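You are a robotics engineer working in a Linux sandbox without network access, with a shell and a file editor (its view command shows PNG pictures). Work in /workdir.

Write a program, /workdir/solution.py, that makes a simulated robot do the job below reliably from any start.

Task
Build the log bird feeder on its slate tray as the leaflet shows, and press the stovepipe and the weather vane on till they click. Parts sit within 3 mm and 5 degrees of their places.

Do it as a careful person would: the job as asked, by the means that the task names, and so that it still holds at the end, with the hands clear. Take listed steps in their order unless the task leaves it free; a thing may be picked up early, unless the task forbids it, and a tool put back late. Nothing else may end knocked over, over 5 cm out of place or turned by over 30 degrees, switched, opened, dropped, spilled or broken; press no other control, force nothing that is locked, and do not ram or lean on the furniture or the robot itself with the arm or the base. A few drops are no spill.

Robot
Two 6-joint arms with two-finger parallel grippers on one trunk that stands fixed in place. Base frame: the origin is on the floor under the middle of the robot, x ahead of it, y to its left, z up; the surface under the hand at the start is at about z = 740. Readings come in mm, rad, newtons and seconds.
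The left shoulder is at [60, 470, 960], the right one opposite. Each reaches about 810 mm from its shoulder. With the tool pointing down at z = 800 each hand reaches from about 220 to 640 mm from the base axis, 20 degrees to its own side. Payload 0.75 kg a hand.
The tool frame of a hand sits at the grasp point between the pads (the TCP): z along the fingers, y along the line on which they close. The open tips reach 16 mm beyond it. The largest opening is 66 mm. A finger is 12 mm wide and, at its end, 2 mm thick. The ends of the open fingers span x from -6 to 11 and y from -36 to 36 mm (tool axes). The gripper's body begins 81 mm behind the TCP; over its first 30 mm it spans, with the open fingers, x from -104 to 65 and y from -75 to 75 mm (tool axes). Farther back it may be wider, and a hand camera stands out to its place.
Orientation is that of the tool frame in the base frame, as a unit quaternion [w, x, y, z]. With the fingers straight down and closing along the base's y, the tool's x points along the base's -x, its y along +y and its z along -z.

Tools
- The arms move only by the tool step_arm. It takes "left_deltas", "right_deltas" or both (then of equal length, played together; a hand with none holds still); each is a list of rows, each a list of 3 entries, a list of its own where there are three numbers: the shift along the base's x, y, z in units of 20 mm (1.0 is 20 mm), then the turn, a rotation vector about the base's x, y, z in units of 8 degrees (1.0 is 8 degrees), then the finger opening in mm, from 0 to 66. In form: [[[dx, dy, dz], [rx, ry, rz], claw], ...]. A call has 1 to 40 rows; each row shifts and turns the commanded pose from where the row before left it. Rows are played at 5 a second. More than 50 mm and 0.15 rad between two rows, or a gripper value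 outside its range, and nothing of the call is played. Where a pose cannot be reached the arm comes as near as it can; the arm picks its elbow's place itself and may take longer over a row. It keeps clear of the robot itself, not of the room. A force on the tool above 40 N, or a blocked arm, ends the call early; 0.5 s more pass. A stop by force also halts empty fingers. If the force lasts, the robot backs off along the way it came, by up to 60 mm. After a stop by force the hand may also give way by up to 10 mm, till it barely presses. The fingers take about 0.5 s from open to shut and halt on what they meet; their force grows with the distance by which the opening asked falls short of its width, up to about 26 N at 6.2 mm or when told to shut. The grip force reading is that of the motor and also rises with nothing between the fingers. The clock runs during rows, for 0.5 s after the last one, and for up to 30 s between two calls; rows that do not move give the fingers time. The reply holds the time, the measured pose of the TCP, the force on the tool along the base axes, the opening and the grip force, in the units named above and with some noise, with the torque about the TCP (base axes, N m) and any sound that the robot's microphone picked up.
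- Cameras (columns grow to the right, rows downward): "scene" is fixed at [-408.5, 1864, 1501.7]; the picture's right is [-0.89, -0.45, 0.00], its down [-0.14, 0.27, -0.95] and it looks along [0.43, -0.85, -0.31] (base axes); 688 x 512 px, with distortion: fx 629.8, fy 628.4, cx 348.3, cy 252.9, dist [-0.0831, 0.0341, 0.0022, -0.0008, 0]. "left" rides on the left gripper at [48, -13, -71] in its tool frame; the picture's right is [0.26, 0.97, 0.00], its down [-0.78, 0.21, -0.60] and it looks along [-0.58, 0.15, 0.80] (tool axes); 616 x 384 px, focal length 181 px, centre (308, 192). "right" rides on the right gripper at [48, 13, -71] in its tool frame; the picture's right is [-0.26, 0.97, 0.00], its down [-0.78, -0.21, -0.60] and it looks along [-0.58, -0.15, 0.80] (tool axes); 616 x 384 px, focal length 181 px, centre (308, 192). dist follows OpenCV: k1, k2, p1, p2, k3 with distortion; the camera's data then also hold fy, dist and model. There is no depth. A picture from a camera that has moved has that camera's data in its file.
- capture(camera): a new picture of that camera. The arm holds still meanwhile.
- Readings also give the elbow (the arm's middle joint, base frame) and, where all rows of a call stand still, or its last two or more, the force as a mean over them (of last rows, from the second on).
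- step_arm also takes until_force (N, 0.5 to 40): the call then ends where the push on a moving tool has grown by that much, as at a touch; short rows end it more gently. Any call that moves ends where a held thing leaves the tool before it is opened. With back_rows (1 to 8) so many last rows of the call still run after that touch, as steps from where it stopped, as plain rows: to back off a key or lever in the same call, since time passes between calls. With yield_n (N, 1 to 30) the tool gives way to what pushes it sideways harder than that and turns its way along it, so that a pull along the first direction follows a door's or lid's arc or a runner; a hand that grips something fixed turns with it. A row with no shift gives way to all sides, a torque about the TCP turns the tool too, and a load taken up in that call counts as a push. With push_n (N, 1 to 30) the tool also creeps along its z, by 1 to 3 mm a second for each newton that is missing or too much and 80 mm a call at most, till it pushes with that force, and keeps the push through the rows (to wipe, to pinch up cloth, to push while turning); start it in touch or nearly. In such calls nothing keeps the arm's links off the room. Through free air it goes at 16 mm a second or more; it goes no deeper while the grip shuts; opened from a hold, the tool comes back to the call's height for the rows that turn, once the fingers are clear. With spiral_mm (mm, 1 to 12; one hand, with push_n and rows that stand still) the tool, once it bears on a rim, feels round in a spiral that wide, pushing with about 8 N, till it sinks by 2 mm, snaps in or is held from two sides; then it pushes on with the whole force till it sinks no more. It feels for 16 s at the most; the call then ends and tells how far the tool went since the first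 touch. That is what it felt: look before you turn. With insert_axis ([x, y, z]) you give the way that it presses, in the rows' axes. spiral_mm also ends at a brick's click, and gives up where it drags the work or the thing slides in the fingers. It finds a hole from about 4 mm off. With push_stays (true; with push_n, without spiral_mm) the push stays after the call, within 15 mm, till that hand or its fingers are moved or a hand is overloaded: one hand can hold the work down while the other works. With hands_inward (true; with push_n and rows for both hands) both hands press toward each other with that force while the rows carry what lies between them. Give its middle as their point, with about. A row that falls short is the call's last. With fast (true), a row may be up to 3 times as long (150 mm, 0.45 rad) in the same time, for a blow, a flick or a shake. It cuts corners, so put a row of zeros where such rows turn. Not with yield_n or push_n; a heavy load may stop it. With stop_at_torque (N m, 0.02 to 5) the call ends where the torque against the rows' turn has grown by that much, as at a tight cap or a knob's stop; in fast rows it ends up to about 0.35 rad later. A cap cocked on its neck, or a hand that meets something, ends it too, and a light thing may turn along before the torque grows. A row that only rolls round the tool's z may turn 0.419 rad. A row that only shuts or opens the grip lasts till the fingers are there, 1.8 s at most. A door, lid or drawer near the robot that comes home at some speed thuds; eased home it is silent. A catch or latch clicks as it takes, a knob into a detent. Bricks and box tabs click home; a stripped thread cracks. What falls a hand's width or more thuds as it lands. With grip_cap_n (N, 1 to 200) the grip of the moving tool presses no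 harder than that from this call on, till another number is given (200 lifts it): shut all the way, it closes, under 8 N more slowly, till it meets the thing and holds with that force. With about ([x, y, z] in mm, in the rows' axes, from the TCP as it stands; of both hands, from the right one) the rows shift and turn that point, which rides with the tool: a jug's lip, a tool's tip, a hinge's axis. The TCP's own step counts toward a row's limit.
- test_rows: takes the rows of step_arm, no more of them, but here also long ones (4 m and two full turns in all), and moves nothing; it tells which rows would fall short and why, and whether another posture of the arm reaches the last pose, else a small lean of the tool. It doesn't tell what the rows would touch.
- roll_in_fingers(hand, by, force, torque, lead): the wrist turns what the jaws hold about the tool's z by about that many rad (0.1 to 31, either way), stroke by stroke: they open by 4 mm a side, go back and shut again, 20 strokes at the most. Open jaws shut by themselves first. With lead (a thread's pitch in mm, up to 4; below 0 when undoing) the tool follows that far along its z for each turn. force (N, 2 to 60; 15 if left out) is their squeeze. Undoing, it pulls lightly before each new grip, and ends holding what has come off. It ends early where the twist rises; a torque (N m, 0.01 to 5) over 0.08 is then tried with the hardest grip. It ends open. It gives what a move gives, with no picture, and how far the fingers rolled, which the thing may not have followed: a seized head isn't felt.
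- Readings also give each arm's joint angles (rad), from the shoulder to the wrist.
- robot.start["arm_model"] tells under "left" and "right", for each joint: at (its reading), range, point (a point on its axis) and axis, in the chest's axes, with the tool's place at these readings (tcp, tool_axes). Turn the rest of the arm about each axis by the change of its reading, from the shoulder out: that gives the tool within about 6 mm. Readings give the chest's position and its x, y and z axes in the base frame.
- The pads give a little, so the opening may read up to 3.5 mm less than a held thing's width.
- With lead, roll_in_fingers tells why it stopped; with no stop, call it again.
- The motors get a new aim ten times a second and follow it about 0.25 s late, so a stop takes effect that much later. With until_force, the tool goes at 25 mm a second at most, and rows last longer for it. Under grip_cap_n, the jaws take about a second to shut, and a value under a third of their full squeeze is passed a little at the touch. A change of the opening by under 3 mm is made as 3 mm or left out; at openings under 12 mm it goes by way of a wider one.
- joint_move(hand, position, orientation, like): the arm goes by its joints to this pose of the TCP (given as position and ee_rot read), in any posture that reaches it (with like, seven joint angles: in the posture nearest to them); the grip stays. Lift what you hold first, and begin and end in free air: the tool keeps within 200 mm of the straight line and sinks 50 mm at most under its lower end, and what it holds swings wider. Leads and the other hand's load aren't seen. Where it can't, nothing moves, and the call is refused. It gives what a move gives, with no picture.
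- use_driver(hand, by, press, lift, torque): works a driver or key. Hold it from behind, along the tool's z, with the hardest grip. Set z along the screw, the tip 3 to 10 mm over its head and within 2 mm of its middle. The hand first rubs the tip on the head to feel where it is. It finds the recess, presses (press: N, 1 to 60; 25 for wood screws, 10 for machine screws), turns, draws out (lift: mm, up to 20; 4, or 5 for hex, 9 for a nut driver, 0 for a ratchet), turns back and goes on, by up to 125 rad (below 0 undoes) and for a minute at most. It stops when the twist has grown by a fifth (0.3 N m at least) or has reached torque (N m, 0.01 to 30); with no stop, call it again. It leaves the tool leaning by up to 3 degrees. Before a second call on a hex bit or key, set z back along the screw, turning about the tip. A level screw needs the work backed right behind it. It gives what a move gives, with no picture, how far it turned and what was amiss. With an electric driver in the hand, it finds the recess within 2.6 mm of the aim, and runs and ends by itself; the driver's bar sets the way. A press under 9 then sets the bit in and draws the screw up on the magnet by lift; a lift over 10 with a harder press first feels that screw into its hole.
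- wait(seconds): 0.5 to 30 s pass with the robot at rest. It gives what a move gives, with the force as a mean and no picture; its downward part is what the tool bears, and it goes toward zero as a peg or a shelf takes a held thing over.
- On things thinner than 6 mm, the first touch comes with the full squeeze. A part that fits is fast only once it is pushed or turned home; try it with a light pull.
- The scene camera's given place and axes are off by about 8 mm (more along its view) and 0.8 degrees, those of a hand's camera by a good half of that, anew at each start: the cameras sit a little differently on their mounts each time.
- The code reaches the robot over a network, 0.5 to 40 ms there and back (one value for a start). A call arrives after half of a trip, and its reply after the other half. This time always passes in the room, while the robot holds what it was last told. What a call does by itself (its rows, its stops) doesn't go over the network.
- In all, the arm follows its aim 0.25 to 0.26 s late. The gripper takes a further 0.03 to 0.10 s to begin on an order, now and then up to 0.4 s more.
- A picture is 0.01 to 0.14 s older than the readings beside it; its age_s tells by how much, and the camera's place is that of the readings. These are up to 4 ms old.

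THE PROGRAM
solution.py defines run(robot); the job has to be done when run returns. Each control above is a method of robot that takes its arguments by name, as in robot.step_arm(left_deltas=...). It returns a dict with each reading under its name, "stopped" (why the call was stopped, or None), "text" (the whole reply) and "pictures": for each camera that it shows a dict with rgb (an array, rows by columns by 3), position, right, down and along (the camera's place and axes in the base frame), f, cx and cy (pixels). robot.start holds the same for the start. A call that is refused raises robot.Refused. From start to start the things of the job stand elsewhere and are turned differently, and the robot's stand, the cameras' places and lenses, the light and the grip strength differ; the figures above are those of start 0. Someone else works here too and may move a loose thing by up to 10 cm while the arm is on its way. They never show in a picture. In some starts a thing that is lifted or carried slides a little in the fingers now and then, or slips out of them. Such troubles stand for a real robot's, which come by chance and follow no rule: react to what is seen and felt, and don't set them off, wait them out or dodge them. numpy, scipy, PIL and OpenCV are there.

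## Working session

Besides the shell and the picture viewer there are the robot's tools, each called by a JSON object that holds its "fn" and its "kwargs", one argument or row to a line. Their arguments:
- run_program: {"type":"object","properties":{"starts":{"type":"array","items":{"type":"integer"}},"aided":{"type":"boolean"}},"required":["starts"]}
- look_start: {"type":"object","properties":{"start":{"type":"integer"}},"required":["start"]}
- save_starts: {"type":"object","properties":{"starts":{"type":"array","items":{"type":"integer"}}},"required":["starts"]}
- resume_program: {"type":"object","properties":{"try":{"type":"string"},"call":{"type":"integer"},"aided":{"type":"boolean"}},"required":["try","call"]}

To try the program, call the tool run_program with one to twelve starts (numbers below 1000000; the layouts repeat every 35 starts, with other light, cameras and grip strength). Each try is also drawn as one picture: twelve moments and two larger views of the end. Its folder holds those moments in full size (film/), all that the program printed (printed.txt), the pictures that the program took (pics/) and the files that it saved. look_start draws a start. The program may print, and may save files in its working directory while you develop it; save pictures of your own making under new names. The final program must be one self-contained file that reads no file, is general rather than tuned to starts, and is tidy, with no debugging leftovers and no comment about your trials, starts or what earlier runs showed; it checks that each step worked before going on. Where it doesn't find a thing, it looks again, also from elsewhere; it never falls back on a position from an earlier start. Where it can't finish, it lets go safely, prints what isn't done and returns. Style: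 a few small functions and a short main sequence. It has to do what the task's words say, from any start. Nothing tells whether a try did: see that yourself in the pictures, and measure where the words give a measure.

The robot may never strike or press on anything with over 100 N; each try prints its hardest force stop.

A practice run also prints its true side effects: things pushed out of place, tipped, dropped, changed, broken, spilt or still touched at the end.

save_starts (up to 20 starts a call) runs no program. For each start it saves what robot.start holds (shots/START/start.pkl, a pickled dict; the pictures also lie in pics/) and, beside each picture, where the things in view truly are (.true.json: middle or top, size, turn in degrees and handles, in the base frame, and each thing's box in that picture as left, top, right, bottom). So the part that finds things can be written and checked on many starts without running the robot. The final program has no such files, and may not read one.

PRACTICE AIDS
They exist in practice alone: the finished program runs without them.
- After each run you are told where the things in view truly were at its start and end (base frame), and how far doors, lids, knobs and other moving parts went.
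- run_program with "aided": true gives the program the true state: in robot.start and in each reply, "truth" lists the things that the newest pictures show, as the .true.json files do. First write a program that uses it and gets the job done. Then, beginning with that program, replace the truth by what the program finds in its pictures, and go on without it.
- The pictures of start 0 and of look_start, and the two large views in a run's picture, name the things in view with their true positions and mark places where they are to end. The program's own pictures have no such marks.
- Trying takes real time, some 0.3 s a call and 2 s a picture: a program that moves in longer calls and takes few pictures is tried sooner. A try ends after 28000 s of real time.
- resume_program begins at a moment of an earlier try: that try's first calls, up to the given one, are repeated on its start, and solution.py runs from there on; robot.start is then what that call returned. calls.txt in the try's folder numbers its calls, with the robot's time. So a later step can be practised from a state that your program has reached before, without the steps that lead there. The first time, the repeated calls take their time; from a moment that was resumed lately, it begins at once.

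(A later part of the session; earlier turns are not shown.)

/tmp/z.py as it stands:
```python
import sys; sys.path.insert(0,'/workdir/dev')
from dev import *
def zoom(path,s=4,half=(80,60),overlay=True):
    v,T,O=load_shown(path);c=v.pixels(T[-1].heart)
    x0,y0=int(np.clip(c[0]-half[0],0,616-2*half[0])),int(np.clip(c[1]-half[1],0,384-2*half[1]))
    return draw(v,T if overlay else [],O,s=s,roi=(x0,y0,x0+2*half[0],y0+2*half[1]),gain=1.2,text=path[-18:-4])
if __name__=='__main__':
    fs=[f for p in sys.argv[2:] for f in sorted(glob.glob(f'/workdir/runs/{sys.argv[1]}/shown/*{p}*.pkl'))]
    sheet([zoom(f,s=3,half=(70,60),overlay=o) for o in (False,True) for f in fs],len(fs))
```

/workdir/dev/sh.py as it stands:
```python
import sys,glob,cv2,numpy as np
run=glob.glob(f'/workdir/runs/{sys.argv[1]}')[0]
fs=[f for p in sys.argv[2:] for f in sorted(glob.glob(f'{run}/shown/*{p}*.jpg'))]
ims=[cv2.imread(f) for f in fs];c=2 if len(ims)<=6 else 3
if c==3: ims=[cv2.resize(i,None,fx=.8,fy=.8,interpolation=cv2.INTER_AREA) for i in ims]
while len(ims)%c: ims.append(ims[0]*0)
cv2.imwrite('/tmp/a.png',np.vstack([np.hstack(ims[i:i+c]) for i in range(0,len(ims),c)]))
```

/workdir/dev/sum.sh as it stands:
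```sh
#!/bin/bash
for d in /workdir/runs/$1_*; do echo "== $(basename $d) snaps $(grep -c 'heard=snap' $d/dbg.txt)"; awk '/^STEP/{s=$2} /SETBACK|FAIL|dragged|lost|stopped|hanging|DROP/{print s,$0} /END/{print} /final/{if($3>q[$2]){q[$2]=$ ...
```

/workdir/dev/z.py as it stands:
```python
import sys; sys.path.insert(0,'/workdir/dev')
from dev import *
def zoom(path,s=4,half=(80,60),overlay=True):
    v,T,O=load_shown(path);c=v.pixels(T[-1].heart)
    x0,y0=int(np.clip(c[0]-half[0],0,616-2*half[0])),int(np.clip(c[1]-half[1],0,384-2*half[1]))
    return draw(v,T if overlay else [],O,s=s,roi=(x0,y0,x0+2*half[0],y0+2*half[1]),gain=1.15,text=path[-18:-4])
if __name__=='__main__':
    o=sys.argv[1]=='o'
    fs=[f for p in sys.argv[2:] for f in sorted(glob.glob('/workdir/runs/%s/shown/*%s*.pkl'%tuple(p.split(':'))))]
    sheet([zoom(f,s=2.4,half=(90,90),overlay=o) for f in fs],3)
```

{"fn": "run_program", "kwargs": {
  "starts": [31,32,34,4,6,9,71,64]
}}

```text
start 31: the program ran to its end; ended at 1259 s after 567 calls; force stops 0; side effects: none; picture: runs/039_start31/film.png
truly, at the start (base frame, mm): birch perch middle [311.0, 3.0, 746.0], turned -76.0 degrees; birch perch middle [268.0, 131.0, 746.0], turned -48.0 degrees; long log middle [255.0, 430.0, 752.0], turned -77.0 degrees; long log middle [322.0, 435.0, 752.0], turned -95.0 degrees; short log middle [245.0, 273.0, 752.0], turned -75.0 degrees; short log middle [317.0, 265.0, 752.0], turned -101.0 degrees; long log middle [382.0, 438.0, 752.0], turned -86.0 degrees; long log middle [478.0, 411.0, 752.0], turned -79.0 degrees; short log middle [396.0, 280.0, 752.0], turned -90.0 degrees; short log middle [446.0, 249.0, 752.0], turned -97.0 degrees; long log middle [682.0, 279.0,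 752.0], turned -38.0 degrees; long log middle [710.0, 411.0, 752.0], turned 127.0 degrees; short log middle [494.0, 242.0, 752.0], turned -90.0 degrees; short log middle [557.0, 269.0, 752.0], turned -80.0 degrees; red gable middle [443.0, -193.0, 789.0], turned -89.0 degrees; green gable middle [503.0, -141.0, 789.0], turned -90.0 degrees
truly, at the end (base frame, mm): birch perch middle [454.0, -43.0, 776.0], turned -180.0 degrees; birch perch middle [454.0, 144.0, 776.0], turned 0.0 degrees; long log middle [489.0, 51.0, 813.0], turned 90.0 degrees; long log middle [489.0, 50.0, 789.0], turned 90.0 degrees; short log middle [453.0, 96.0, 825.0], turned -180.0 degrees; short log middle [454.0, 5.0, 778.0], turned -180.0 degrees; long log middle [488.0, 51.0, 766.0], turned 90.0 degrees; long log middle [419.0, 51.0, 766.0], turned 90.0 degrees; short log middle [453.0, 96.0, 778.0], turned 180.0 degrees; short log middle [454.0, 6.0, 825.0], turned 0.0 degrees; long log middle [418.0, 51.0, 789.0], turned -90.0 degrees; long log middle [419.0, 51.0, 813.0], turned 90.0 degrees; short log middle [453.0, 96.0, 801.0], turned -180.0 degrees; short log middle [454.0, 6.0, 801.0], turned 0.0 degrees; red gable middle [419.0, 50.0, 875.0], turned 90.0 degrees; shingled roof middle [453.0, 50.0, 882.0], turned -91.0 degrees

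start 32: the program ran to its end; ended at 1271 s after 574 calls; force stops 0; side effects: none; picture: runs/039_start32/film.png
truly, at the start (base frame, mm): birch perch middle [299.0, -36.0, 746.0], turned -100.0 degrees; birch perch middle [368.0, -67.0, 746.0], turned -75.0 degrees; long log middle [341.0, 427.0, 752.0], turned -83.0 degrees; long log middle [439.0, 388.0, 752.0], turned -93.0 degrees; short log middle [300.0, 167.0, 752.0], turned -104.0 degrees; short log middle [373.0, 175.0, 752.0], turned -109.0 degrees; long log middle [675.0, 362.0, 752.0], turned -114.0 degrees; long log middle [501.0, 385.0, 752.0], turned -90.0 degrees; short log middle [439.0, 207.0, 752.0], turned -94.0 degrees; short log middle [498.0, 214.0, 752.0], turned -101.0 degrees; long log middle [554.0, 350.0, 752.0], turned 88.0 degrees; long log middle [603.0, 370.0, 752.0], turned -96.0 degrees; short log middle [595.0, 200.0, 752.0], turned -102.0 degrees; short log middle [623.0, 56.0, 752.0], turned -88.0 degrees; red gable middle [509.0, -224.0, 789.0], turned -91.0 degrees; green gable middle [564.0, -234.0, 789.0], turned -101.0 degrees
truly, at the end (base frame, mm): birch perch middle [505.0, -93.0, 776.0], turned -180.0 degrees; birch perch middle [504.0, 93.0, 776.0], turned 0.0 degrees; long log middle [470.0, 1.0, 766.0], turned 90.0 degrees; long log middle [541.0, -1.0, 766.0], turned -90.0 degrees; short log middle [506.0, -45.0, 778.0], turned -179.0 degrees; short log middle [506.0, 44.0, 778.0], turned 0.0 degrees; long log middle [471.0, 1.0, 813.0], turned -90.0 degrees; long log middle [541.0, 0.0, 789.0], turned -90.0 degrees; short log middle [504.0, -45.0, 801.0], turned 0.0 degrees; long log middle [470.0, 0.0, 789.0], turned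 -91.0 degrees; long log middle [541.0, 0.0, 813.0], turned -90.0 degrees; short log middle [506.0, -44.0, 825.0], turned 0.0 degrees; red gable middle [471.0, -1.0, 875.0], turned -90.0 degrees; shingled roof middle [507.0, 0.0, 882.0], turned -89.0 degrees; stovepipe middle [541.0, 1.0, 936.0], turned 159.0 degrees; fish weather vane middle [471.0, -1.0, 938.0], turned -85.0 degrees

start 34: the program ran to its end; ended at 802 s after 381 calls; force stops 0; side effects: none; picture: runs/039_start34/film.png
truly, at the start (base frame, mm): birch perch middle [255.0, 23.0, 746.0], turned 23.0 degrees; birch perch middle [518.0, -274.0, 746.0], turned 81.0 degrees; long log middle [206.0, 210.0, 752.0], turned -95.0 degrees; long log middle [279.0, 355.0, 752.0], turned -93.0 degrees; short log middle [251.0, -97.0, 752.0], turned 148.0 degrees; short log middle [273.0, 159.0, 752.0], turned -85.0 degrees; long log middle [335.0, 329.0, 752.0], turned -87.0 degrees; long log middle [395.0, 330.0, 752.0], turned -101.0 degrees; short log middle [327.0, 189.0, 752.0], turned -95.0 degrees; short log middle [379.0, 186.0, 752.0], turned -81.0 degrees; long log middle [709.0, 243.0, 752.0], turned -65.0 degrees; long log middle [474.0, 308.0, 752.0], turned -71.0 degrees; short log middle [463.0, 138.0, 752.0], turned -55.0 degrees; short log middle [581.0, 199.0, 752.0], turned 115.0 degrees; red gable middle [371.0, -257.0, 789.0], turned -122.0 degrees; green gable middle [462.0, -276.0, 789.0], turned -81.0 degrees
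truly, at the end (base frame, mm): birch perch middle [405.0, -144.0, 776.0], turned 0.0 degrees; birch perch middle [405.0, 43.0, 776.0], turned 0.0 degrees; long log middle [206.0, 210.0, 752.0], turned -95.0 degrees; short log middle [251.0, -97.0, 752.0], turned 148.0 degrees; short log middle [273.0, 159.0, 752.0], turned -85.0 degrees; long log middle [335.0, 329.0, 752.0], turned -87.0 degrees; long log middle [415.0, 277.0, 752.0], turned -84.0 degrees; short log middle [327.0, 189.0, 752.0], turned -95.0 degrees; short log middle [379.0, 186.0, 752.0], turned -81.0 degrees; long log middle [709.0, 243.0, 752.0], turned -65.0 degrees; long log middle [612.0, 308.0, 752.0], turned -58.0 degrees; short log middle [463.0, 138.0, 752.0], turned -55.0 degrees; short log middle [581.0, 199.0, 752.0], turned 115.0 degrees; red gable middle [371.0, -257.0, 789.0], turned -122.0 degrees; green gable middle [462.0, -276.0, 789.0], turned -81.0 degrees; shingled roof middle [282.0, -438.0, 773.0], turned -105.0 degrees
FAILURE the long log would not go into its place

start 4: the program ran to its end; ended at 1086 s after 499 calls; force stops 6, the hardest at 46 N; side effects: none; picture: runs/039_start4/film.png
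truly, at the start (base frame, mm): birch perch middle [333.0, -139.0, 746.0], turned -70.0 degrees; birch perch middle [296.0, -256.0, 746.0], turned -179.0 degrees; long log middle [244.0, 298.0, 752.0], turned -89.0 degrees; long log middle [309.0, 321.0, 752.0], turned -99.0 degrees; short log middle [243.0, 123.0, 752.0], turned -78.0 degrees; short log middle [561.0, 424.0, 752.0], turned -150.0 degrees; long log middle [390.0, 332.0, 752.0], turned -82.0 degrees; long log middle [454.0, 318.0, 752.0], turned -92.0 degrees; short log middle [329.0, 45.0, 752.0], turned 79.0 degrees; short log middle [383.0, 184.0, 752.0], turned -96.0 degrees; long log middle [543.0, 284.0, 752.0], turned -85.0 degrees; long log middle [618.0, 123.0, 752.0], turned -63.0 degrees; short log middle [458.0, 154.0, 752.0], turned -111.0 degrees; short log middle [729.0, 235.0, 752.0], turned -16.0 degrees; red gable middle [421.0, -277.0, 789.0], turned -119.0 degrees; green gable middle [587.0, -143.0, 789.0], turned -93.0 degrees
truly, at the end (base frame, mm): birch perch middle [455.0, -142.0, 776.0], turned -180.0 degrees; birch perch middle [455.0, 44.0, 776.0], turned 0.0 degrees; long log middle [420.0, -49.0, 813.0], turned 90.0 degrees; long log middle [419.0, -49.0, 766.0], turned 90.0 degrees; short log middle [455.0, -94.0, 801.0], turned -180.0 degrees; short log middle [456.0, -94.0, 825.0], turned -180.0 degrees; long log middle [490.0, -49.0, 789.0], turned -90.0 degrees; long log middle [490.0, -50.0, 766.0], turned -90.0 degrees; short log middle [455.0, -94.0, 778.0], turned 0.0 degrees; short log middle [454.0, -4.0, 778.0], turned 0.0 degrees; long log middle [420.0, -49.0, 789.0], turned -90.0 degrees; long log middle [490.0, -49.0, 813.0], turned -90.0 degrees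; short log middle [454.0, -4.0, 801.0], turned 0.0 degrees; short log middle [454.0, -4.0, 825.0], turned 0.0 degrees; red gable middle [420.0, -49.0, 875.0], turned 91.0 degrees; green gable middle [490.0, -49.0, 875.0], turned -90.0 degrees
FAILURE the right hand keeps running into something

start 6: the program ran to its end; ended at 1215 s after 545 calls; force stops 0; side effects: none; picture: runs/039_start6/film.png
truly, at the start (base frame, mm): birch perch middle [302.0, -62.0, 746.0], turned 12.0 degrees; birch perch middle [229.0, 266.0, 746.0], turned -92.0 degrees; long log middle [237.0, 441.0, 752.0], turned -84.0 degrees; long log middle [305.0, 437.0, 752.0], turned -110.0 degrees; short log middle [279.0, 80.0, 752.0], turned 161.0 degrees; short log middle [296.0, 292.0, 752.0], turned -64.0 degrees; long log middle [378.0, 432.0, 752.0], turned -85.0 degrees; long log middle [448.0, 443.0, 752.0], turned -87.0 degrees; short log middle [382.0, 279.0, 752.0], turned -88.0 degrees; short log middle [432.0, 276.0, 752.0], turned -98.0 degrees; long log middle [602.0, 323.0, 752.0], turned -90.0 degrees; long log middle [558.0, 526.0, 752.0], turned 147.0 degrees; short log middle [581.0, 151.0, 752.0], turned 106.0 degrees; short log middle [541.0, 342.0, 752.0], turned 70.0 degrees; red gable middle [476.0, -164.0, 789.0], turned -89.0 degrees; green gable middle [582.0, -50.0, 789.0], turned -88.0 degrees
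truly, at the end (base frame, mm): birch perch middle [454.0, -43.0, 776.0], turned 180.0 degrees; birch perch middle [455.0, 143.0, 776.0], turned 180.0 degrees; long log middle [490.0, 49.0, 813.0], turned -91.0 degrees; long log middle [491.0, 50.0, 789.0], turned 90.0 degrees; long log middle [420.0, 50.0, 766.0], turned -90.0 degrees; short log middle [456.0, 4.0, 801.0], turned 0.0 degrees; long log middle [420.0, 49.0, 789.0], turned -91.0 degrees; long log middle [490.0, 51.0, 766.0], turned 90.0 degrees; short log middle [456.0, 4.0, 825.0], turned 180.0 degrees; short log middle [456.0, 4.0, 778.0], turned 180.0 degrees; shingled roof middle [457.0, 50.0, 882.0], turned -89.0 degrees; stovepipe middle [491.0, 50.0, 936.0], turned -116.0 degrees; fish weather vane middle [421.0, 49.0, 938.0], turned -87.0 degrees

start 9: the program ran to its end; ended at 1573 s after 706 calls; force stops 0; side effects: none; picture: runs/039_start9/film.png
truly, at the start (base frame, mm): birch perch middle [273.0, -122.0, 746.0], turned -100.0 degrees; birch perch middle [317.0, -159.0, 746.0], turned -88.0 degrees; long log middle [257.0, 261.0, 752.0], turned 73.0 degrees; long log middle [327.0, 307.0, 752.0], turned -86.0 degrees; short log middle [253.0, 114.0, 752.0], turned -98.0 degrees; short log middle [392.0, 133.0, 752.0], turned -89.0 degrees; long log middle [385.0, 282.0, 752.0], turned -79.0 degrees; long log middle [448.0, 248.0, 752.0], turned -87.0 degrees; short log middle [300.0, 1.0, 752.0], turned -21.0 degrees; short log middle [433.0, 106.0, 752.0], turned -89.0 degrees; long log middle [559.0, 192.0, 752.0], turned -173.0 degrees; long log middle [640.0, 370.0, 752.0], turned -125.0 degrees; short log middle [543.0, 80.0, 752.0], turned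 -64.0 degrees; short log middle [614.0, -73.0, 752.0], turned -91.0 degrees; red gable middle [507.0, -318.0, 789.0], turned -102.0 degrees; green gable middle [605.0, -301.0, 789.0], turned -88.0 degrees
truly, at the end (base frame, mm): birch perch middle [455.0, -8.0, 776.0], turned 0.0 degrees; birch perch middle [455.0, -193.0, 776.0], turned -180.0 degrees; long log middle [490.0, -99.0, 813.0], turned 90.0 degrees; long log middle [419.0, -99.0, 813.0], turned -90.0 degrees; short log middle [456.0, -55.0, 778.0], turned 180.0 degrees; short log middle [455.0, -145.0, 801.0], turned 180.0 degrees; long log middle [420.0, -100.0, 766.0], turned -90.0 degrees; long log middle [489.0, -101.0, 766.0], turned 90.0 degrees; short log middle [454.0, -146.0, 778.0], turned 180.0 degrees; short log middle [454.0, -54.0, 801.0], turned 0.0 degrees; long log middle [489.0, -100.0, 789.0], turned 90.0 degrees; long log middle [420.0, -99.0, 789.0], turned 90.0 degrees; short log middle [456.0, -146.0, 825.0], turned -180.0 degrees; short log middle [455.0, -54.0, 825.0], turned 180.0 degrees; red gable middle [420.0, -101.0, 875.0], turned -90.0 degrees; shingled roof middle [454.0, -101.0, 882.0], turned -90.0 degrees

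start 71: the program ran to its end; ended at 1280 s after 586 calls; force stops 0; side effects: none; picture: runs/039_start71/film.png
truly, at the start (base frame, mm): birch perch middle [304.0, -19.0, 746.0], turned 81.0 degrees; birch perch middle [363.0, 28.0, 746.0], turned -98.0 degrees; long log middle [321.0, 413.0, 752.0], turned -92.0 degrees; long log middle [363.0, 368.0, 752.0], turned -91.0 degrees; short log middle [313.0, 170.0, 752.0], turned 69.0 degrees; short log middle [385.0, 188.0, 752.0], turned -83.0 degrees; long log middle [434.0, 352.0, 752.0], turned -79.0 degrees; long log middle [546.0, 338.0, 752.0], turned -74.0 degrees; short log middle [485.0, 205.0, 752.0], turned -89.0 degrees; short log middle [637.0, 49.0, 752.0], turned -117.0 degrees; long log middle [713.0, 271.0, 752.0], turned 84.0 degrees; long log middle [637.0, 418.0, 752.0], turned 94.0 degrees; short log middle [565.0, 189.0, 752.0], turned 88.0 degrees; short log middle [618.0, 264.0, 752.0], turned -78.0 degrees; red gable middle [510.0, -197.0, 789.0], turned -88.0 degrees; green gable middle [581.0, -247.0, 789.0], turned -84.0 degrees
truly, at the end (base frame, mm): birch perch middle [501.0, -90.0, 776.0], turned 180.0 degrees; birch perch middle [504.0, 95.0, 776.0], turned 179.0 degrees; long log middle [468.0, 3.0, 789.0], turned 89.0 degrees; long log middle [538.0, 2.0, 789.0], turned 88.0 degrees; short log middle [503.0, -43.0, 778.0], turned 0.0 degrees; short log middle [502.0, -42.0, 801.0], turned -1.0 degrees; long log middle [538.0, 2.0, 766.0], turned -91.0 degrees; long log middle [468.0, 3.0, 766.0], turned -90.0 degrees; short log middle [504.0, 46.0, 778.0], turned -1.0 degrees; short log middle [502.0, 48.0, 825.0], turned -1.0 degrees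; long log middle [467.0, 3.0, 813.0], turned 90.0 degrees; long log middle [537.0, 3.0, 813.0], turned 89.0 degrees; short log middle [503.0, 48.0, 801.0], turned 179.0 degrees; short log middle [502.0, -42.0, 825.0], turned -1.0 degrees; red gable middle [469.0, 3.0, 875.0], turned -91.0 degrees; shingled roof middle [503.0, 3.0, 882.0], turned -91.0 degrees

start 64: the program ran to its end; ended at 1237 s after 584 calls; force stops 0; side effects: none; picture: runs/039_start64/film.png
truly, at the start (base frame, mm): birch perch middle [305.0, -30.0, 746.0], turned -102.0 degrees; birch perch middle [367.0, -69.0, 746.0], turned -79.0 degrees; long log middle [307.0, 309.0, 752.0], turned -80.0 degrees; long log middle [363.0, 359.0, 752.0], turned -87.0 degrees; short log middle [299.0, 164.0, 752.0], turned -106.0 degrees; short log middle [366.0, 181.0, 752.0], turned 84.0 degrees; long log middle [433.0, 341.0, 752.0], turned -79.0 degrees; long log middle [499.0, 349.0, 752.0], turned -98.0 degrees; short log middle [486.0, 185.0, 752.0], turned -43.0 degrees; short log middle [385.0, 499.0, 752.0], turned 147.0 degrees; long log middle [550.0, 357.0, 752.0], turned -88.0 degrees; long log middle [639.0, 147.0, 752.0], turned 103.0 degrees; short log middle [680.0, 292.0, 752.0], turned 153.0 degrees; short log middle [677.0, 415.0, 752.0], turned -118.0 degrees; red gable middle [447.0, -209.0, 789.0], turned -92.0 degrees; green gable middle [585.0, -230.0, 789.0], turned -70.0 degrees
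truly, at the end (base frame, mm): birch perch middle [462.0, 99.0, 776.0], turned 12.0 degrees; birch perch middle [503.0, -81.0, 776.0], turned -168.0 degrees; long log middle [517.0, 17.0, 813.0], turned 102.0 degrees; long log middle [448.0, 2.0, 766.0], turned 102.0 degrees; short log middle [493.0, -35.0, 778.0], turned -167.0 degrees; short log middle [492.0, -35.0, 801.0], turned 13.0 degrees; long log middle [517.0, 16.0, 766.0], turned 102.0 degrees; long log middle [449.0, 2.0, 789.0], turned -78.0 degrees; short log middle [474.0, 53.0, 825.0], turned 12.0 degrees; short log middle [474.0, 52.0, 778.0], turned 12.0 degrees; long log middle [517.0, 17.0, 789.0], turned -78.0 degrees; long log middle [449.0, 2.0, 813.0], turned 102.0 degrees; short log middle [473.0, 53.0, 801.0], turned -168.0 degrees; short log middle [493.0, -34.0, 825.0], turned -167.0 degrees; red gable middle [440.0, -5.0, 878.0], turned -67.0 degrees; green gable middle [511.0, 10.0, 886.0], turned -74.0 degrees
FAILURE the tray is no longer seen
```

```bash
cd /workdir; dev/sum.sh 039 14
```

```text
== 039_start31 snaps 2
1 16 SETBACK the roof has moved
1 18 SETBACK the vane is not where it was
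1 END call 561 t 1902 cpu 122
1  final vane 0.85 [-0.1 -0.9 0.4 0.2 -0.4 -1.4]
1  final pipe 0.66 [0.4 -0.3 -0.6 -0.2 0.6 -0.0]
1  final roof 0.87 [-0.6 0.6 0.7 -0.9 -0.0 -0.4]
== 039_start32 snaps 2
1 END call 568 t 1950 cpu 122
1  final vane 0.78 [-0.7 0.5 -0.1 -0.2 0.0 2.5]
1  final pipe 0.78 [-0.0 -0.2 -0.6 0.2 0.3 -0.1]
1  final roof 0.82 [-0.2 0.9 0.8 -0.7 -0.4 0.7]
== 039_start34 snaps 0
1 2 FAILURE the long log would not go into its place
== 039_start4 snaps 0
1 8 SETBACK a pose was out of reach
1 8 SETBACK the short log has moved
1 17 [456] stopped=stopped in row 2 (right hand): the force on the tool passed its limit at 40 N (the readings a
1 17 SETBACK stopped in row 2 (right hand): the force on the tool passed its limit at 40 N (the readings are fro
1 17 [464] stopped=stopped in row 2 (right hand): the force on the tool passed its limit at 43 N (the readings a
1 17 SETBACK stopped in row 2 (right hand): the force on the tool passed its limit at 43 N (the readings are fro
1 17 [472] stopped=stopped in row 2 (right hand): the force on the tool passed its limit at 44 N (the readings a
1 17 SETBACK stopped in row 2 (right hand): the force on the tool passed its limit at 44 N (the readings are fro
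1 17 [481] stopped=stopped in row 2 (right hand): the force on the tool passed its limit at 44 N (the readings a
1 17 SETBACK stopped in row 2 (right hand): the force on the tool passed its limit at 44 N (the readings are fro
1 17 [489] stopped=stopped in row 2 (right hand): the force on the tool passed its limit at 41 N (the readings a
1 17 SETBACK stopped in row 2 (right hand): the force on the tool passed its limit at 41 N (the readings are fro
1 17 [497] stopped=stopped in row 2 (right hand): the force on the tool passed its limit at 46 N (the readings a
1 17 FAILURE the right hand keeps running into something
== 039_start6 snaps 2
1 13 SETBACK the short log is not where it was
1 END call 539 t 1996 cpu 120
1  final vane 0.75 [-0.6 0.1 -0.1 -0.4 -0.3 1.0]
1  final pipe 0.61 [-0.1 0.2 -0.8 -0.4 -0.0 -0.1]
1  final roof 0.80 [-0.2 0.6 0.7 -0.6 -0.7 0.8]
== 039_start64 snaps 1
1 0 SETBACK the fingers missed the perch
1 0 lost perch [306.8 -35.8 746.3]
1 0 SETBACK the perch is not where it was
1 0 hanging 0.01 [0.1 -0.0 12.4 0.1 -0.7 -0.1]
1 0 hanging 0.02 [0.3 0.1 13.4 -0.2 -1.5 0.3]
1 18 SETBACK the vane has moved
1 18 FAILURE the tray is no longer seen
== 039_start71 snaps 2
1 18 SETBACK the vane has moved
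1 END call 579 t 1987 cpu 125
1  final vane 0.80 [-0.4 -0.5 -0.3 -0.3 0.5 -0.8]
1  final pipe 0.56 [-0.0 0.1 -1.0 -0.4 0.2 0.0]
1  final roof 0.83 [-0.0 -0.2 -0.3 0.6 -0.5 -0.3]
== 039_start9 snaps 2
1 0 SETBACK the perch does not lie in its cradles
1 0 SETBACK the perch has moved
1 7 lost long log [650.6 376.6 752.4]
1 7 SETBACK the long log is not where it was
1 7 hanging 0.28 [9.6 0.7 40.2 -2.9 3.1 0.1]
1 7 hanging 0.52 [-1.0 0.5 55.2 0.1 0.9 -0.2]
1 7 lost long log [432.5 -96.3 845.0]
1 7 SETBACK the long log is not where it was
1 7 hanging 0.14 [1.3 0.3 21.6 0.0 -0.2 0.3]
1 7 hanging 0.28 [0.4 -0.6 50.6 3.0 -3.4 -0.6]
1 11 SETBACK the long log has moved
1 18 SETBACK the vane is not where it was
1 18 SETBACK the vane has moved
1 END call 699 t 2088 cpu 168
```

```bash
cd /workdir; sed -n 1,200p runs/039_start34/dbg.txt | cut -c1-150 | awk '/STEP 2/{f=1} f' | head -70
```

```text
STEP 2 long log call 137 t 425 cpu 41
  start long log [474.8 305.8 752.4] left cost 5.2 grasp 0.7 direct
    look 1.01 [-0.4 -1.7 -2.0 -0.1 -0.1 0.1]
      settle [0.3 1.3 -0.4]
    gap 22.40 [1.5 -0.2 0.7 0.2 -0.1 -0.0]
    load 1.11 [-0.7 -0.1 -0.5 -0.4 0.1 -0.4]
  stage [484.4 347.4 751.8] 53.17
    load 1.11 [-0.4 -0.0 0.0 0.0 0.5 -0.0]
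      settle [-2.2 -1.0 -0.9]
  start long log [397.2 328.1 751.3] left cost 5.2 grasp 0.7 direct
    look 0.90 [0.4 0.3 -0.8 -0.1 -0.1 0.1]
      settle [-2.9 1.3 -0.6]
      settle [-1.1 0.5 -1.1]
    gap 22.40 [1.0 -1.0 -1.9 0.5 -0.3 0.4]
    load 1.05 [-1.0 -1.0 -1.4 0.3 0.0 0.0]
  stage [411.4 350.0 751.8] 79.07
    load 1.06 [-0.0 -0.0 0.0 -0.1 -0.0 -0.1]
      settle [-1.0 0.1 -0.1]
  start long log [486.6 348.5 751.8] left cost 5.2 grasp 0.7 direct
    look 0.93 [-1.8 -0.8 -2.1 -0.0 -0.1 0.4]
      settle [-1.6 0.9 -0.0]
      settle [-2.1 0.8 -2.2]
      settle [-0.6 -1.4 1.2]
    gap 22.40 [-1.8 1.3 0.3 0.3 -0.1 0.1]
    load 1.06 [-1.5 1.3 -1.2 -0.1 0.5 -0.4]
  stage [632.0 289.5 751.8] 119.48
    load 1.10 [0.5 -0.0 -0.1 -0.4 -0.5 -0.2]
      settle [-0.4 -0.5 0.5]
  start long log [412.4 349.9 751.8] left cost 5.2 grasp 0.7 direct
    look 0.91 [-1.3 -0.4 -1.5 -0.0 -0.2 -0.1]
      settle [-0.6 0.2 1.3]
    gap 22.40 [-0.6 -1.0 1.3 -0.1 0.1 0.3]
    load 1.10 [-1.0 -0.9 -0.7 -0.0 0.2 -0.1]
  stage [485.1 238.8 751.8] 96.65
    load 1.08 [0.0 0.0 -0.0 -0.3 -0.0 -0.1]
      settle [-1.3 0.8 0.1]
  start long log [632.4 290.0 751.8] left cost 5.2 grasp 0.7 direct
    look 1.07 [-0.8 0.7 -1.7 -0.1 -0.4 0.1]
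      settle [-0.5 -0.0 -0.2]
    gap 22.40 [0.9 -0.7 0.4 -0.0 -0.1 0.0]
    load 1.13 [-1.1 -0.6 -0.2 -0.5 0.2 -0.5]
  stage [425.2 350.3 751.8] 41.32
    load 1.12 [-0.3 -0.0 0.0 0.1 0.3 0.0]
      settle [-3.4 -1.1 -1.3]
  start long log [428.7 351.4 751.8] left cost 5.2 grasp 0.7 direct
    look 0.97 [-1.3 -0.0 -1.0 -0.0 -0.1 0.7]
      settle [-2.1 -0.6 -1.6]
      settle [-1.8 -0.1 -0.5]
      settle [-1.5 0.4 -2.9]
    gap 22.40 [-0.6 0.3 1.2 0.2 -0.4 0.1]
    load 1.11 [-1.4 0.3 0.0 -0.5 0.5 -0.5]
  stage [535.1 342.0 751.8] 99.41
    load 1.09 [0.1 0.0 -0.0 0.1 -0.2 0.2]
      settle [-2.2 -1.0 -0.7]
  start long log [537.3 343.0 751.8] left cost 5.2 grasp 0.7 direct
    look 0.91 [-1.6 -0.3 -1.9 -0.0 -0.2 0.4]
      settle [-1.0 0.2 -0.9]
    gap 22.40 [1.0 -1.4 -0.5 0.0 -0.0 0.1]
    load 1.08 [-0.9 -1.3 -0.8 0.1 0.1 0.1]
  stage [427.7 331.1 751.8] 83.49
    load 1.08 [-0.3 -0.0 -0.0 -0.4 0.4 -0.3]
      settle [-1.5 -1.5 -0.6]
  start long log [429.2 332.6 751.8] left cost 5.2 grasp 0.7 direct
    look 0.92 [-1.4 -0.5 -1.3 -0.0 -0.3 0.7]
      settle [-1.0 -0.7 0.3]
    gap 22.40 [-0.7 -1.7 -0.2 0.1 0.0 0.5]
    load 1.04 [-1.5 -1.7 -0.3 -0.3 0.6 -0.2]
  stage [410.2 312.7 751.8] 90.80
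    load 1.05 [0.3 0.0 -0.1 -0.1 -0.2 0.1]
      settle [-1.6 0.1 -0.2]
```

```bash
cd /workdir; awk '/STEP 17/{f=1} f' runs/039_start4/dbg.txt | cut -c1-330 | head -50; echo ------; awk '/STEP 17/{f=1} f' runs/039_start64/dbg.txt | cut -c1-200 | head -90
```

```text
STEP 17 pipe call 451 t 1524 cpu 99
  start pipe [328.1 -348.5 750.9] right cost 4.8 grasp 1.9 direct
    look 0.94 [1.6 2.4 1.3 0.6 0.1 -0.1]
      settle [1.7 -0.9 -2.2]
      settle [1.6 -1.0 -2.1]
      [456] stopped=stopped in row 2 (right hand): the force on the tool passed its limit at 40 N (the readings are from after the stop); the commanded pose is now the measured one
  SETBACK stopped in row 2 (right hand): the force on the tool passed its limit at 40 N (the readings are from after the stop); the commanded pose is now the measured one
  start pipe [326.2 -350.4 750.8] right cost 4.9 grasp 1.9 direct
    look 0.99 [1.5 -0.3 -0.1 0.1 0.2 -0.0]
      settle [1.2 -1.9 -2.5]
      settle [1.1 -2.0 -2.3]
      [464] stopped=stopped in row 2 (right hand): the force on the tool passed its limit at 43 N (the readings are from after the stop); the commanded pose is now the measured one
  SETBACK stopped in row 2 (right hand): the force on the tool passed its limit at 43 N (the readings are from after the stop); the commanded pose is now the measured one
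  start pipe [326.2 -350.1 750.8] right cost 4.8 grasp 1.9 direct
    look 0.99 [1.5 0.2 -0.0 0.1 0.2 0.0]
      settle [1.6 -2.6 -2.3]
      settle [1.4 -2.8 -2.1]
      [472] stopped=stopped in row 2 (right hand): the force on the tool passed its limit at 44 N (the readings are from after the stop); the commanded pose is now the measured one
  SETBACK stopped in row 2 (right hand): the force on the tool passed its limit at 44 N (the readings are from after the stop); the commanded pose is now the measured one
  start pipe [326.0 -350.3 750.9] right cost 4.9 grasp 1.9 direct
    look 0.99 [1.6 0.1 -0.0 -0.0 0.3 -0.0]
      settle [1.5 -2.9 -2.3]
      settle [1.3 -2.7 -2.0]
      settle [1.3 -2.8 -2.0]
      [481] stopped=stopped in row 2 (right hand): the force on the tool passed its limit at 44 N (the readings are from after the stop); the commanded pose is now the measured one
  SETBACK stopped in row 2 (right hand): the force on the tool passed its limit at 44 N (the readings are from after the stop); the commanded pose is now the measured one
  start pipe [325.9 -350.3 751.0] right cost 4.9 grasp 1.9 direct
    look 0.99 [1.8 -0.4 -0.7 -0.2 0.2 0.0]
      settle [2.4 -2.3 -2.4]
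      settle [2.2 -2.5 -2.2]
      [489] stopped=stopped in row 2 (right hand): the force on the tool passed its limit at 41 N (the readings are from after the stop); the commanded pose is now the measured one
  SETBACK stopped in row 2 (right hand): the force on the tool passed its limit at 41 N (the readings are from after the stop); the commanded pose is now the measured one
  start pipe [326.4 -350.1 751.1] right cost 4.9 grasp 1.9 direct
    look 0.99 [1.8 0.1 -0.2 0.1 0.3 -0.0]
      settle [2.1 -2.9 -2.4]
      settle [2.0 -3.0 -2.3]
      [497] stopped=stopped in row 2 (right hand): the force on the tool passed its limit at 46 N (the readings are from after the stop); the commanded pose is now the measured one
FAILURE the right hand keeps running into something
------
STEP 17 pipe call 454 t 1483 cpu 99
  start pipe [688.1 -279.8 750.8] right cost 4.6 grasp 1.9 direct
    look 0.87 [1.4 -1.5 -0.7 0.3 0.0 -0.0]
      settle [0.5 -1.2 -1.7]
      settle [-1.4 -1.8 -2.1]
      settle [-1.5 0.2 -2.0]
    gap 16.80 [1.4 0.1 0.2 0.3 0.5 0.1]
    load 0.95 [0.2 1.7 2.1 12.4 -4.7 10.2]
    load 0.88 [0.1 0.1 0.1 -0.4 -0.8 -0.1]
    sight 0.80 [-0.8 0.0 0.5 0.2 -0.5 0.4]
    load 0.85 [-0.2 -0.1 0.0 0.0 1.6 -0.2]
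    sight 0.80 [-2.3 -0.6 0.7 0.2 -0.5 0.0]
    load 0.79 [-0.0 0.0 -0.0 -0.5 -1.1 -0.1]
    sight 0.80 [0.5 -0.4 -0.2 -0.4 -0.4 -0.1]
      thread 0 [0.0 0.0 -8.0] [-1.1 0.6 -1.3]
      thread 1 [0.8 -0.5 -8.0] [2.7 1.2 -0.9]
      thread 2 [-0.0 -0.8 -8.0] [-1.6 0.1 -1.1]
      thread 3 [0.5 -0.8 -8.0] [4.5 -0.3 -1.0]
      thread 4 [-0.9 -0.8 -8.0] [-0.1 0.9 -0.9]
      thread 5 [-0.9 -1.0 -8.0] [-2.7 -1.0 -0.9]
    load 0.78 [0.1 -0.0 0.0 -0.2 -0.5 -0.1]
    sight 0.76 [3.5 0.8 0.5 -0.4 0.3 -0.4]
      thread 6 [-0.1 -0.7 -8.0] [0.4 -1.1 -1.4]
      thread 7 [-0.3 0.0 -8.0] [-1.4 2.6 -2.9]
      thread 8 [0.1 -0.7 -8.0] [-0.3 0.1 -3.7]
      thread 9 [0.2 -0.8 -8.0] [4.6 1.4 -3.9]
      thread 10 [-1.2 -1.2 -8.0] [-4.7 0.3 -6.5]
    load 0.90 [0.1 0.0 0.0 -0.3 -0.5 -0.1]
    sight 0.50 [-1.2 0.8 0.0 -0.5 -0.4 -0.2]
    threaded [-3.6 1.2 -6.1 0.8 0.3 0.4]
      lower [0.3 1.6 1.1 0.7 -0.2 -0.0]
  press left -0.73 [0.3 -0.6 -0.7]
    sight 0.85 [-5.9 1.2 0.0 -0.8 -0.1 -0.7]
    sight 0.86 [-0.2 2.5 -0.1 -1.0 -0.1 -0.1]
      settle [-0.7 -3.3 -0.3]
      settle [1.1 -0.8 3.1]
      settle [0.1 -0.1 1.6]
    push 1.50 [-0.2 1.7 -0.2 0.4 0.0 -0.2] [11.2 -9.8 9.1] 8.40
    push 3 [-0.0 1.9 -0.4 0.4 0.0 -0.2] [6.4 -4.5 10.6] 8.40
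    push 5 [0.7 1.7 -0.7 0.1 -0.1 -0.1] [9.8 -7.6 15.2] 8.40
    push 8 [0.9 2.6 -1.0 0.3 0.1 -0.2] [2.2 -0.9 15.1] 8.40
      [498] heard=snap
    push 11 [0.9 4.4 -3.3 0.7 0.4 0.2] [-2.2 3.7 15.8] 8.40
STEP 18 vane call 500 t 1812 cpu 103
  start vane [420.0 -455.5 747.7] right cost 7.0 grasp 1.9 staged
    look 0.90 [-0.3 0.7 0.3 0.1 -0.2 0.0]
      settle [-1.4 0.5 0.1]
    gap 15.10 [-1.0 -0.9 -0.9 -0.1 -0.2 0.1]
    load 0.91 [0.2 -2.7 -0.8 -11.7 -4.4 -11.5]
  stage [339.6 -97.3 740.0] 1.37
    load 0.67 [-0.3 -0.0 0.0 -0.4 1.8 -0.1]
      settle [-0.6 -0.6 -0.6]
  start vane [340.1 -96.6 748.9] right cost 0.9 grasp 0.4 direct
    look 0.68 [-6.1 0.2 -1.1 0.5 14.9 -3.3]
  SETBACK the vane has moved
  start vane [336.3 -96.6 750.6] right cost 0.9 grasp 0.4 direct
    look 0.64 [-0.7 0.0 -1.2 0.9 -0.0 -3.6]
      settle [-0.1 -0.1 0.2]
    gap 14.80 [-1.6 1.5 0.8 -0.2 0.1 0.1]
    load 0.60 [-1.3 2.4 0.9 2.6 -2.7 1.1]
    load 0.59 [-0.0 0.2 0.5 0.5 -1.4 -1.5]
    sight 0.77 [2.0 0.2 -0.1 -0.2 0.1 0.7]
    load 0.53 [-0.2 -0.0 0.4 0.0 0.3 -0.4]
    sight 0.83 [0.1 0.7 -0.0 -0.4 0.2 0.0]
    load 0.54 [0.2 -0.1 0.1 0.1 -1.9 0.5]
    sight 0.83 [0.8 1.1 -0.1 -0.4 0.2 0.0]
      thread 0 [0.0 0.0 -8.0] [1.0 -0.3 0.4]
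      thread 1 [-0.7 0.2 -8.0] [1.3 1.3 -6.8]
    load 0.62 [7.1 -0.3 -0.2 -0.3 -22.8 1.1]
    sight 0.73 [0.5 1.4 -0.0 -0.4 0.2 -0.2]
    threaded [2.9 -0.5 -7.0 0.8 -22.5 -2.2]
      lower [-34.0 -20.2 4.0 2.8 -1.8 0.9]
  press right -0.87 [0.5 -0.0 -0.9]
    sight 0.07 [0.6 0.6 0.0 -0.0 -0.0 0.0]
    vane 0.05 [0.0 -0.2 -0.1 0.1 0.1 -0.1]
      settle [-1.0 0.3 2.0]
      settle [-0.5 0.4 -4.1]
      settle [0.4 -1.0 -2.3]
    sight 0.05 [0.1 0.7 0.0 -0.0 0.0 0.1]
    vane 0.11 [0.0 -0.1 -0.2 -0.2 -0.1 0.2]
      settle [-1.8 0.7 2.0]
      settle [0.6 -0.6 -3.3]
      settle [0.8 -1.0 3.5]
      settle [-1.0 0.1 1.3]
      settle [0.5 -0.1 -4.0]
      settle [0.6 -0.4 3.8]
    push 1.50 [-0.5 -0.2 -1.2 -0.3 0.1 0.2] [2.3 2.1 3.1] 8.10
    push 3 [-1.6 -1.7 -9.3 -0.9 0.7 0.3] [1.6 1.6 3.7] 8.10
    push 5 [0.2 -1.2 -10.2 -0.1 0.4 -0.2] [6.1 2.8 16.0] 7.50
    push 8 [0.3 -1.2 -10.4 -0.2 0.3 0.1] [1.0 -0.9 16.9] 7.50
```

```bash
cd /workdir; awk '/STEP 18/{f=1} f' runs/039_start64/dbg.txt | cut -c1-200 | tail -n +44 | head -40; ls runs/039_start64/shown | grep jpg | tail -22 | tr '\n' ' '; python dev/sh.py 039_start64 0524_load 0527_load 0529_load 0531_load 0533_load 0534_load 0535_load 0532_load 0530_load 0528_load 0526_load 0536_sight 0537_sight 0538_sight
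```

```text
    push 1.50 [-0.5 -0.2 -1.2 -0.3 0.1 0.2] [2.3 2.1 3.1] 8.10
    push 3 [-1.6 -1.7 -9.3 -0.9 0.7 0.3] [1.6 1.6 3.7] 8.10
    push 5 [0.2 -1.2 -10.2 -0.1 0.4 -0.2] [6.1 2.8 16.0] 7.50
    push 8 [0.3 -1.2 -10.4 -0.2 0.3 0.1] [1.0 -0.9 16.9] 7.50
    push 11 [0.1 -1.3 -10.7 -0.1 0.3 -0.1] [6.5 3.5 21.6] 7.50
    push 14 [-0.5 -1.4 -10.7 -0.1 0.4 -0.0] [-2.9 -3.9 20.6] 7.80
    push 17 [-0.6 -1.4 -10.9 -0.3 0.4 0.1] [-2.5 -3.2 24.0] 7.50
    push 20 [-1.9 -1.6 -11.4 -0.4 0.6 0.3] [-6.0 -5.2 26.1] 7.80
    push 23 [-1.9 -1.6 -11.5 -0.6 0.6 0.0] [-8.2 -7.9 28.9] 7.50
    push 26 [-1.9 -1.6 -11.7 -0.5 0.6 0.3] [-1.1 -2.1 35.6] 7.50
    push 29 [-2.4 -1.8 -11.9 -0.7 0.7 0.4] [-13.6 -11.6 32.3] 7.50
    sight 0.13 [2.1 3.0 0.0 -0.0 0.0 0.0]
FAILURE the tray is no longer seen
0481_sight.jpg 0487_sight.jpg 0489_sight.jpg 0503_pick.jpg 0507_load.jpg 0509_load.jpg 0514_pick.jpg 0518_pick.jpg 0522_load.jpg 0524_load.jpg 0524_sight.jpg 0526_load.jpg 0526_sight.jpg 0528_load.jpg 0528_sight.jpg 0530_load.jpg 0530_sight.jpg 0536_sight.jpg 0536_vane.jpg 0544_sight.jpg 0544_vane.jpg 0569_sight.jpg 
```

View /tmp/a.png

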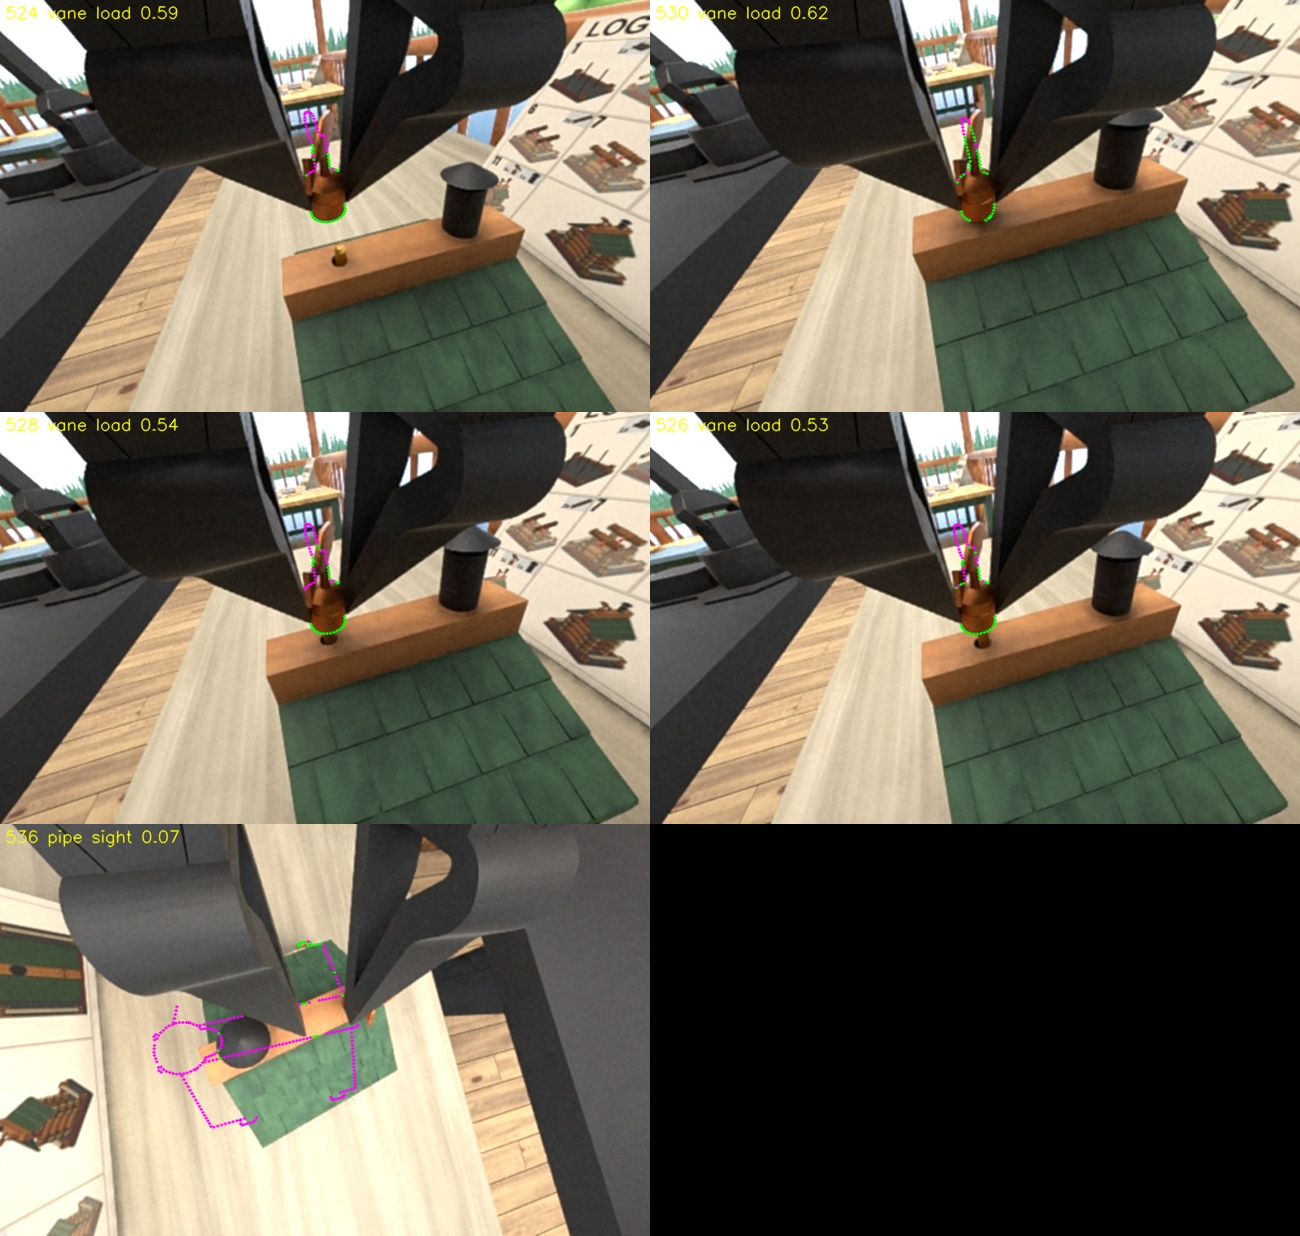

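```bash
cd /workdir; python dev/z.py o 039_start64:0509_load 039_start64:0514_pick 039_start64:0518_pick 039_start64:0522_load 039_start64:0528_load 039_start64:0530_load; grep -h -B1 "vane has moved" runs/03[789]_*/dbg.txt | grep look
```

```text
    look 0.72 [-3.7 2.3 -0.3 -0.0 -0.0 -16.9]
    look 0.71 [1.0 9.6 -0.2 -22.9 1.0 173.6]
    look 0.76 [3.8 -0.3 0.6 -23.4 -0.2 177.2]
    look 0.66 [0.9 -1.3 0.6 -0.1 0.0 -16.1]
    look 0.60 [-0.1 -3.4 -0.6 -0.3 0.2 -20.7]
    look 0.69 [-2.0 -0.9 0.3 -0.0 0.0 -13.4]
    look 0.69 [-3.5 4.0 -0.6 -0.2 -14.9 -0.1]
    look 0.66 [-3.2 -0.7 -0.1 -0.6 -14.9 -3.6]
    look 0.72 [-0.3 0.1 -0.6 -1.3 -14.9 -3.0]
    look 0.68 [-6.1 0.2 -1.1 0.5 14.9 -3.3]
    look 0.66 [-6.4 -1.6 1.6 0.1 0.0 -18.2]
    look 0.56 [2.9 -0.4 0.5 23.4 -0.2 -177.8]
```

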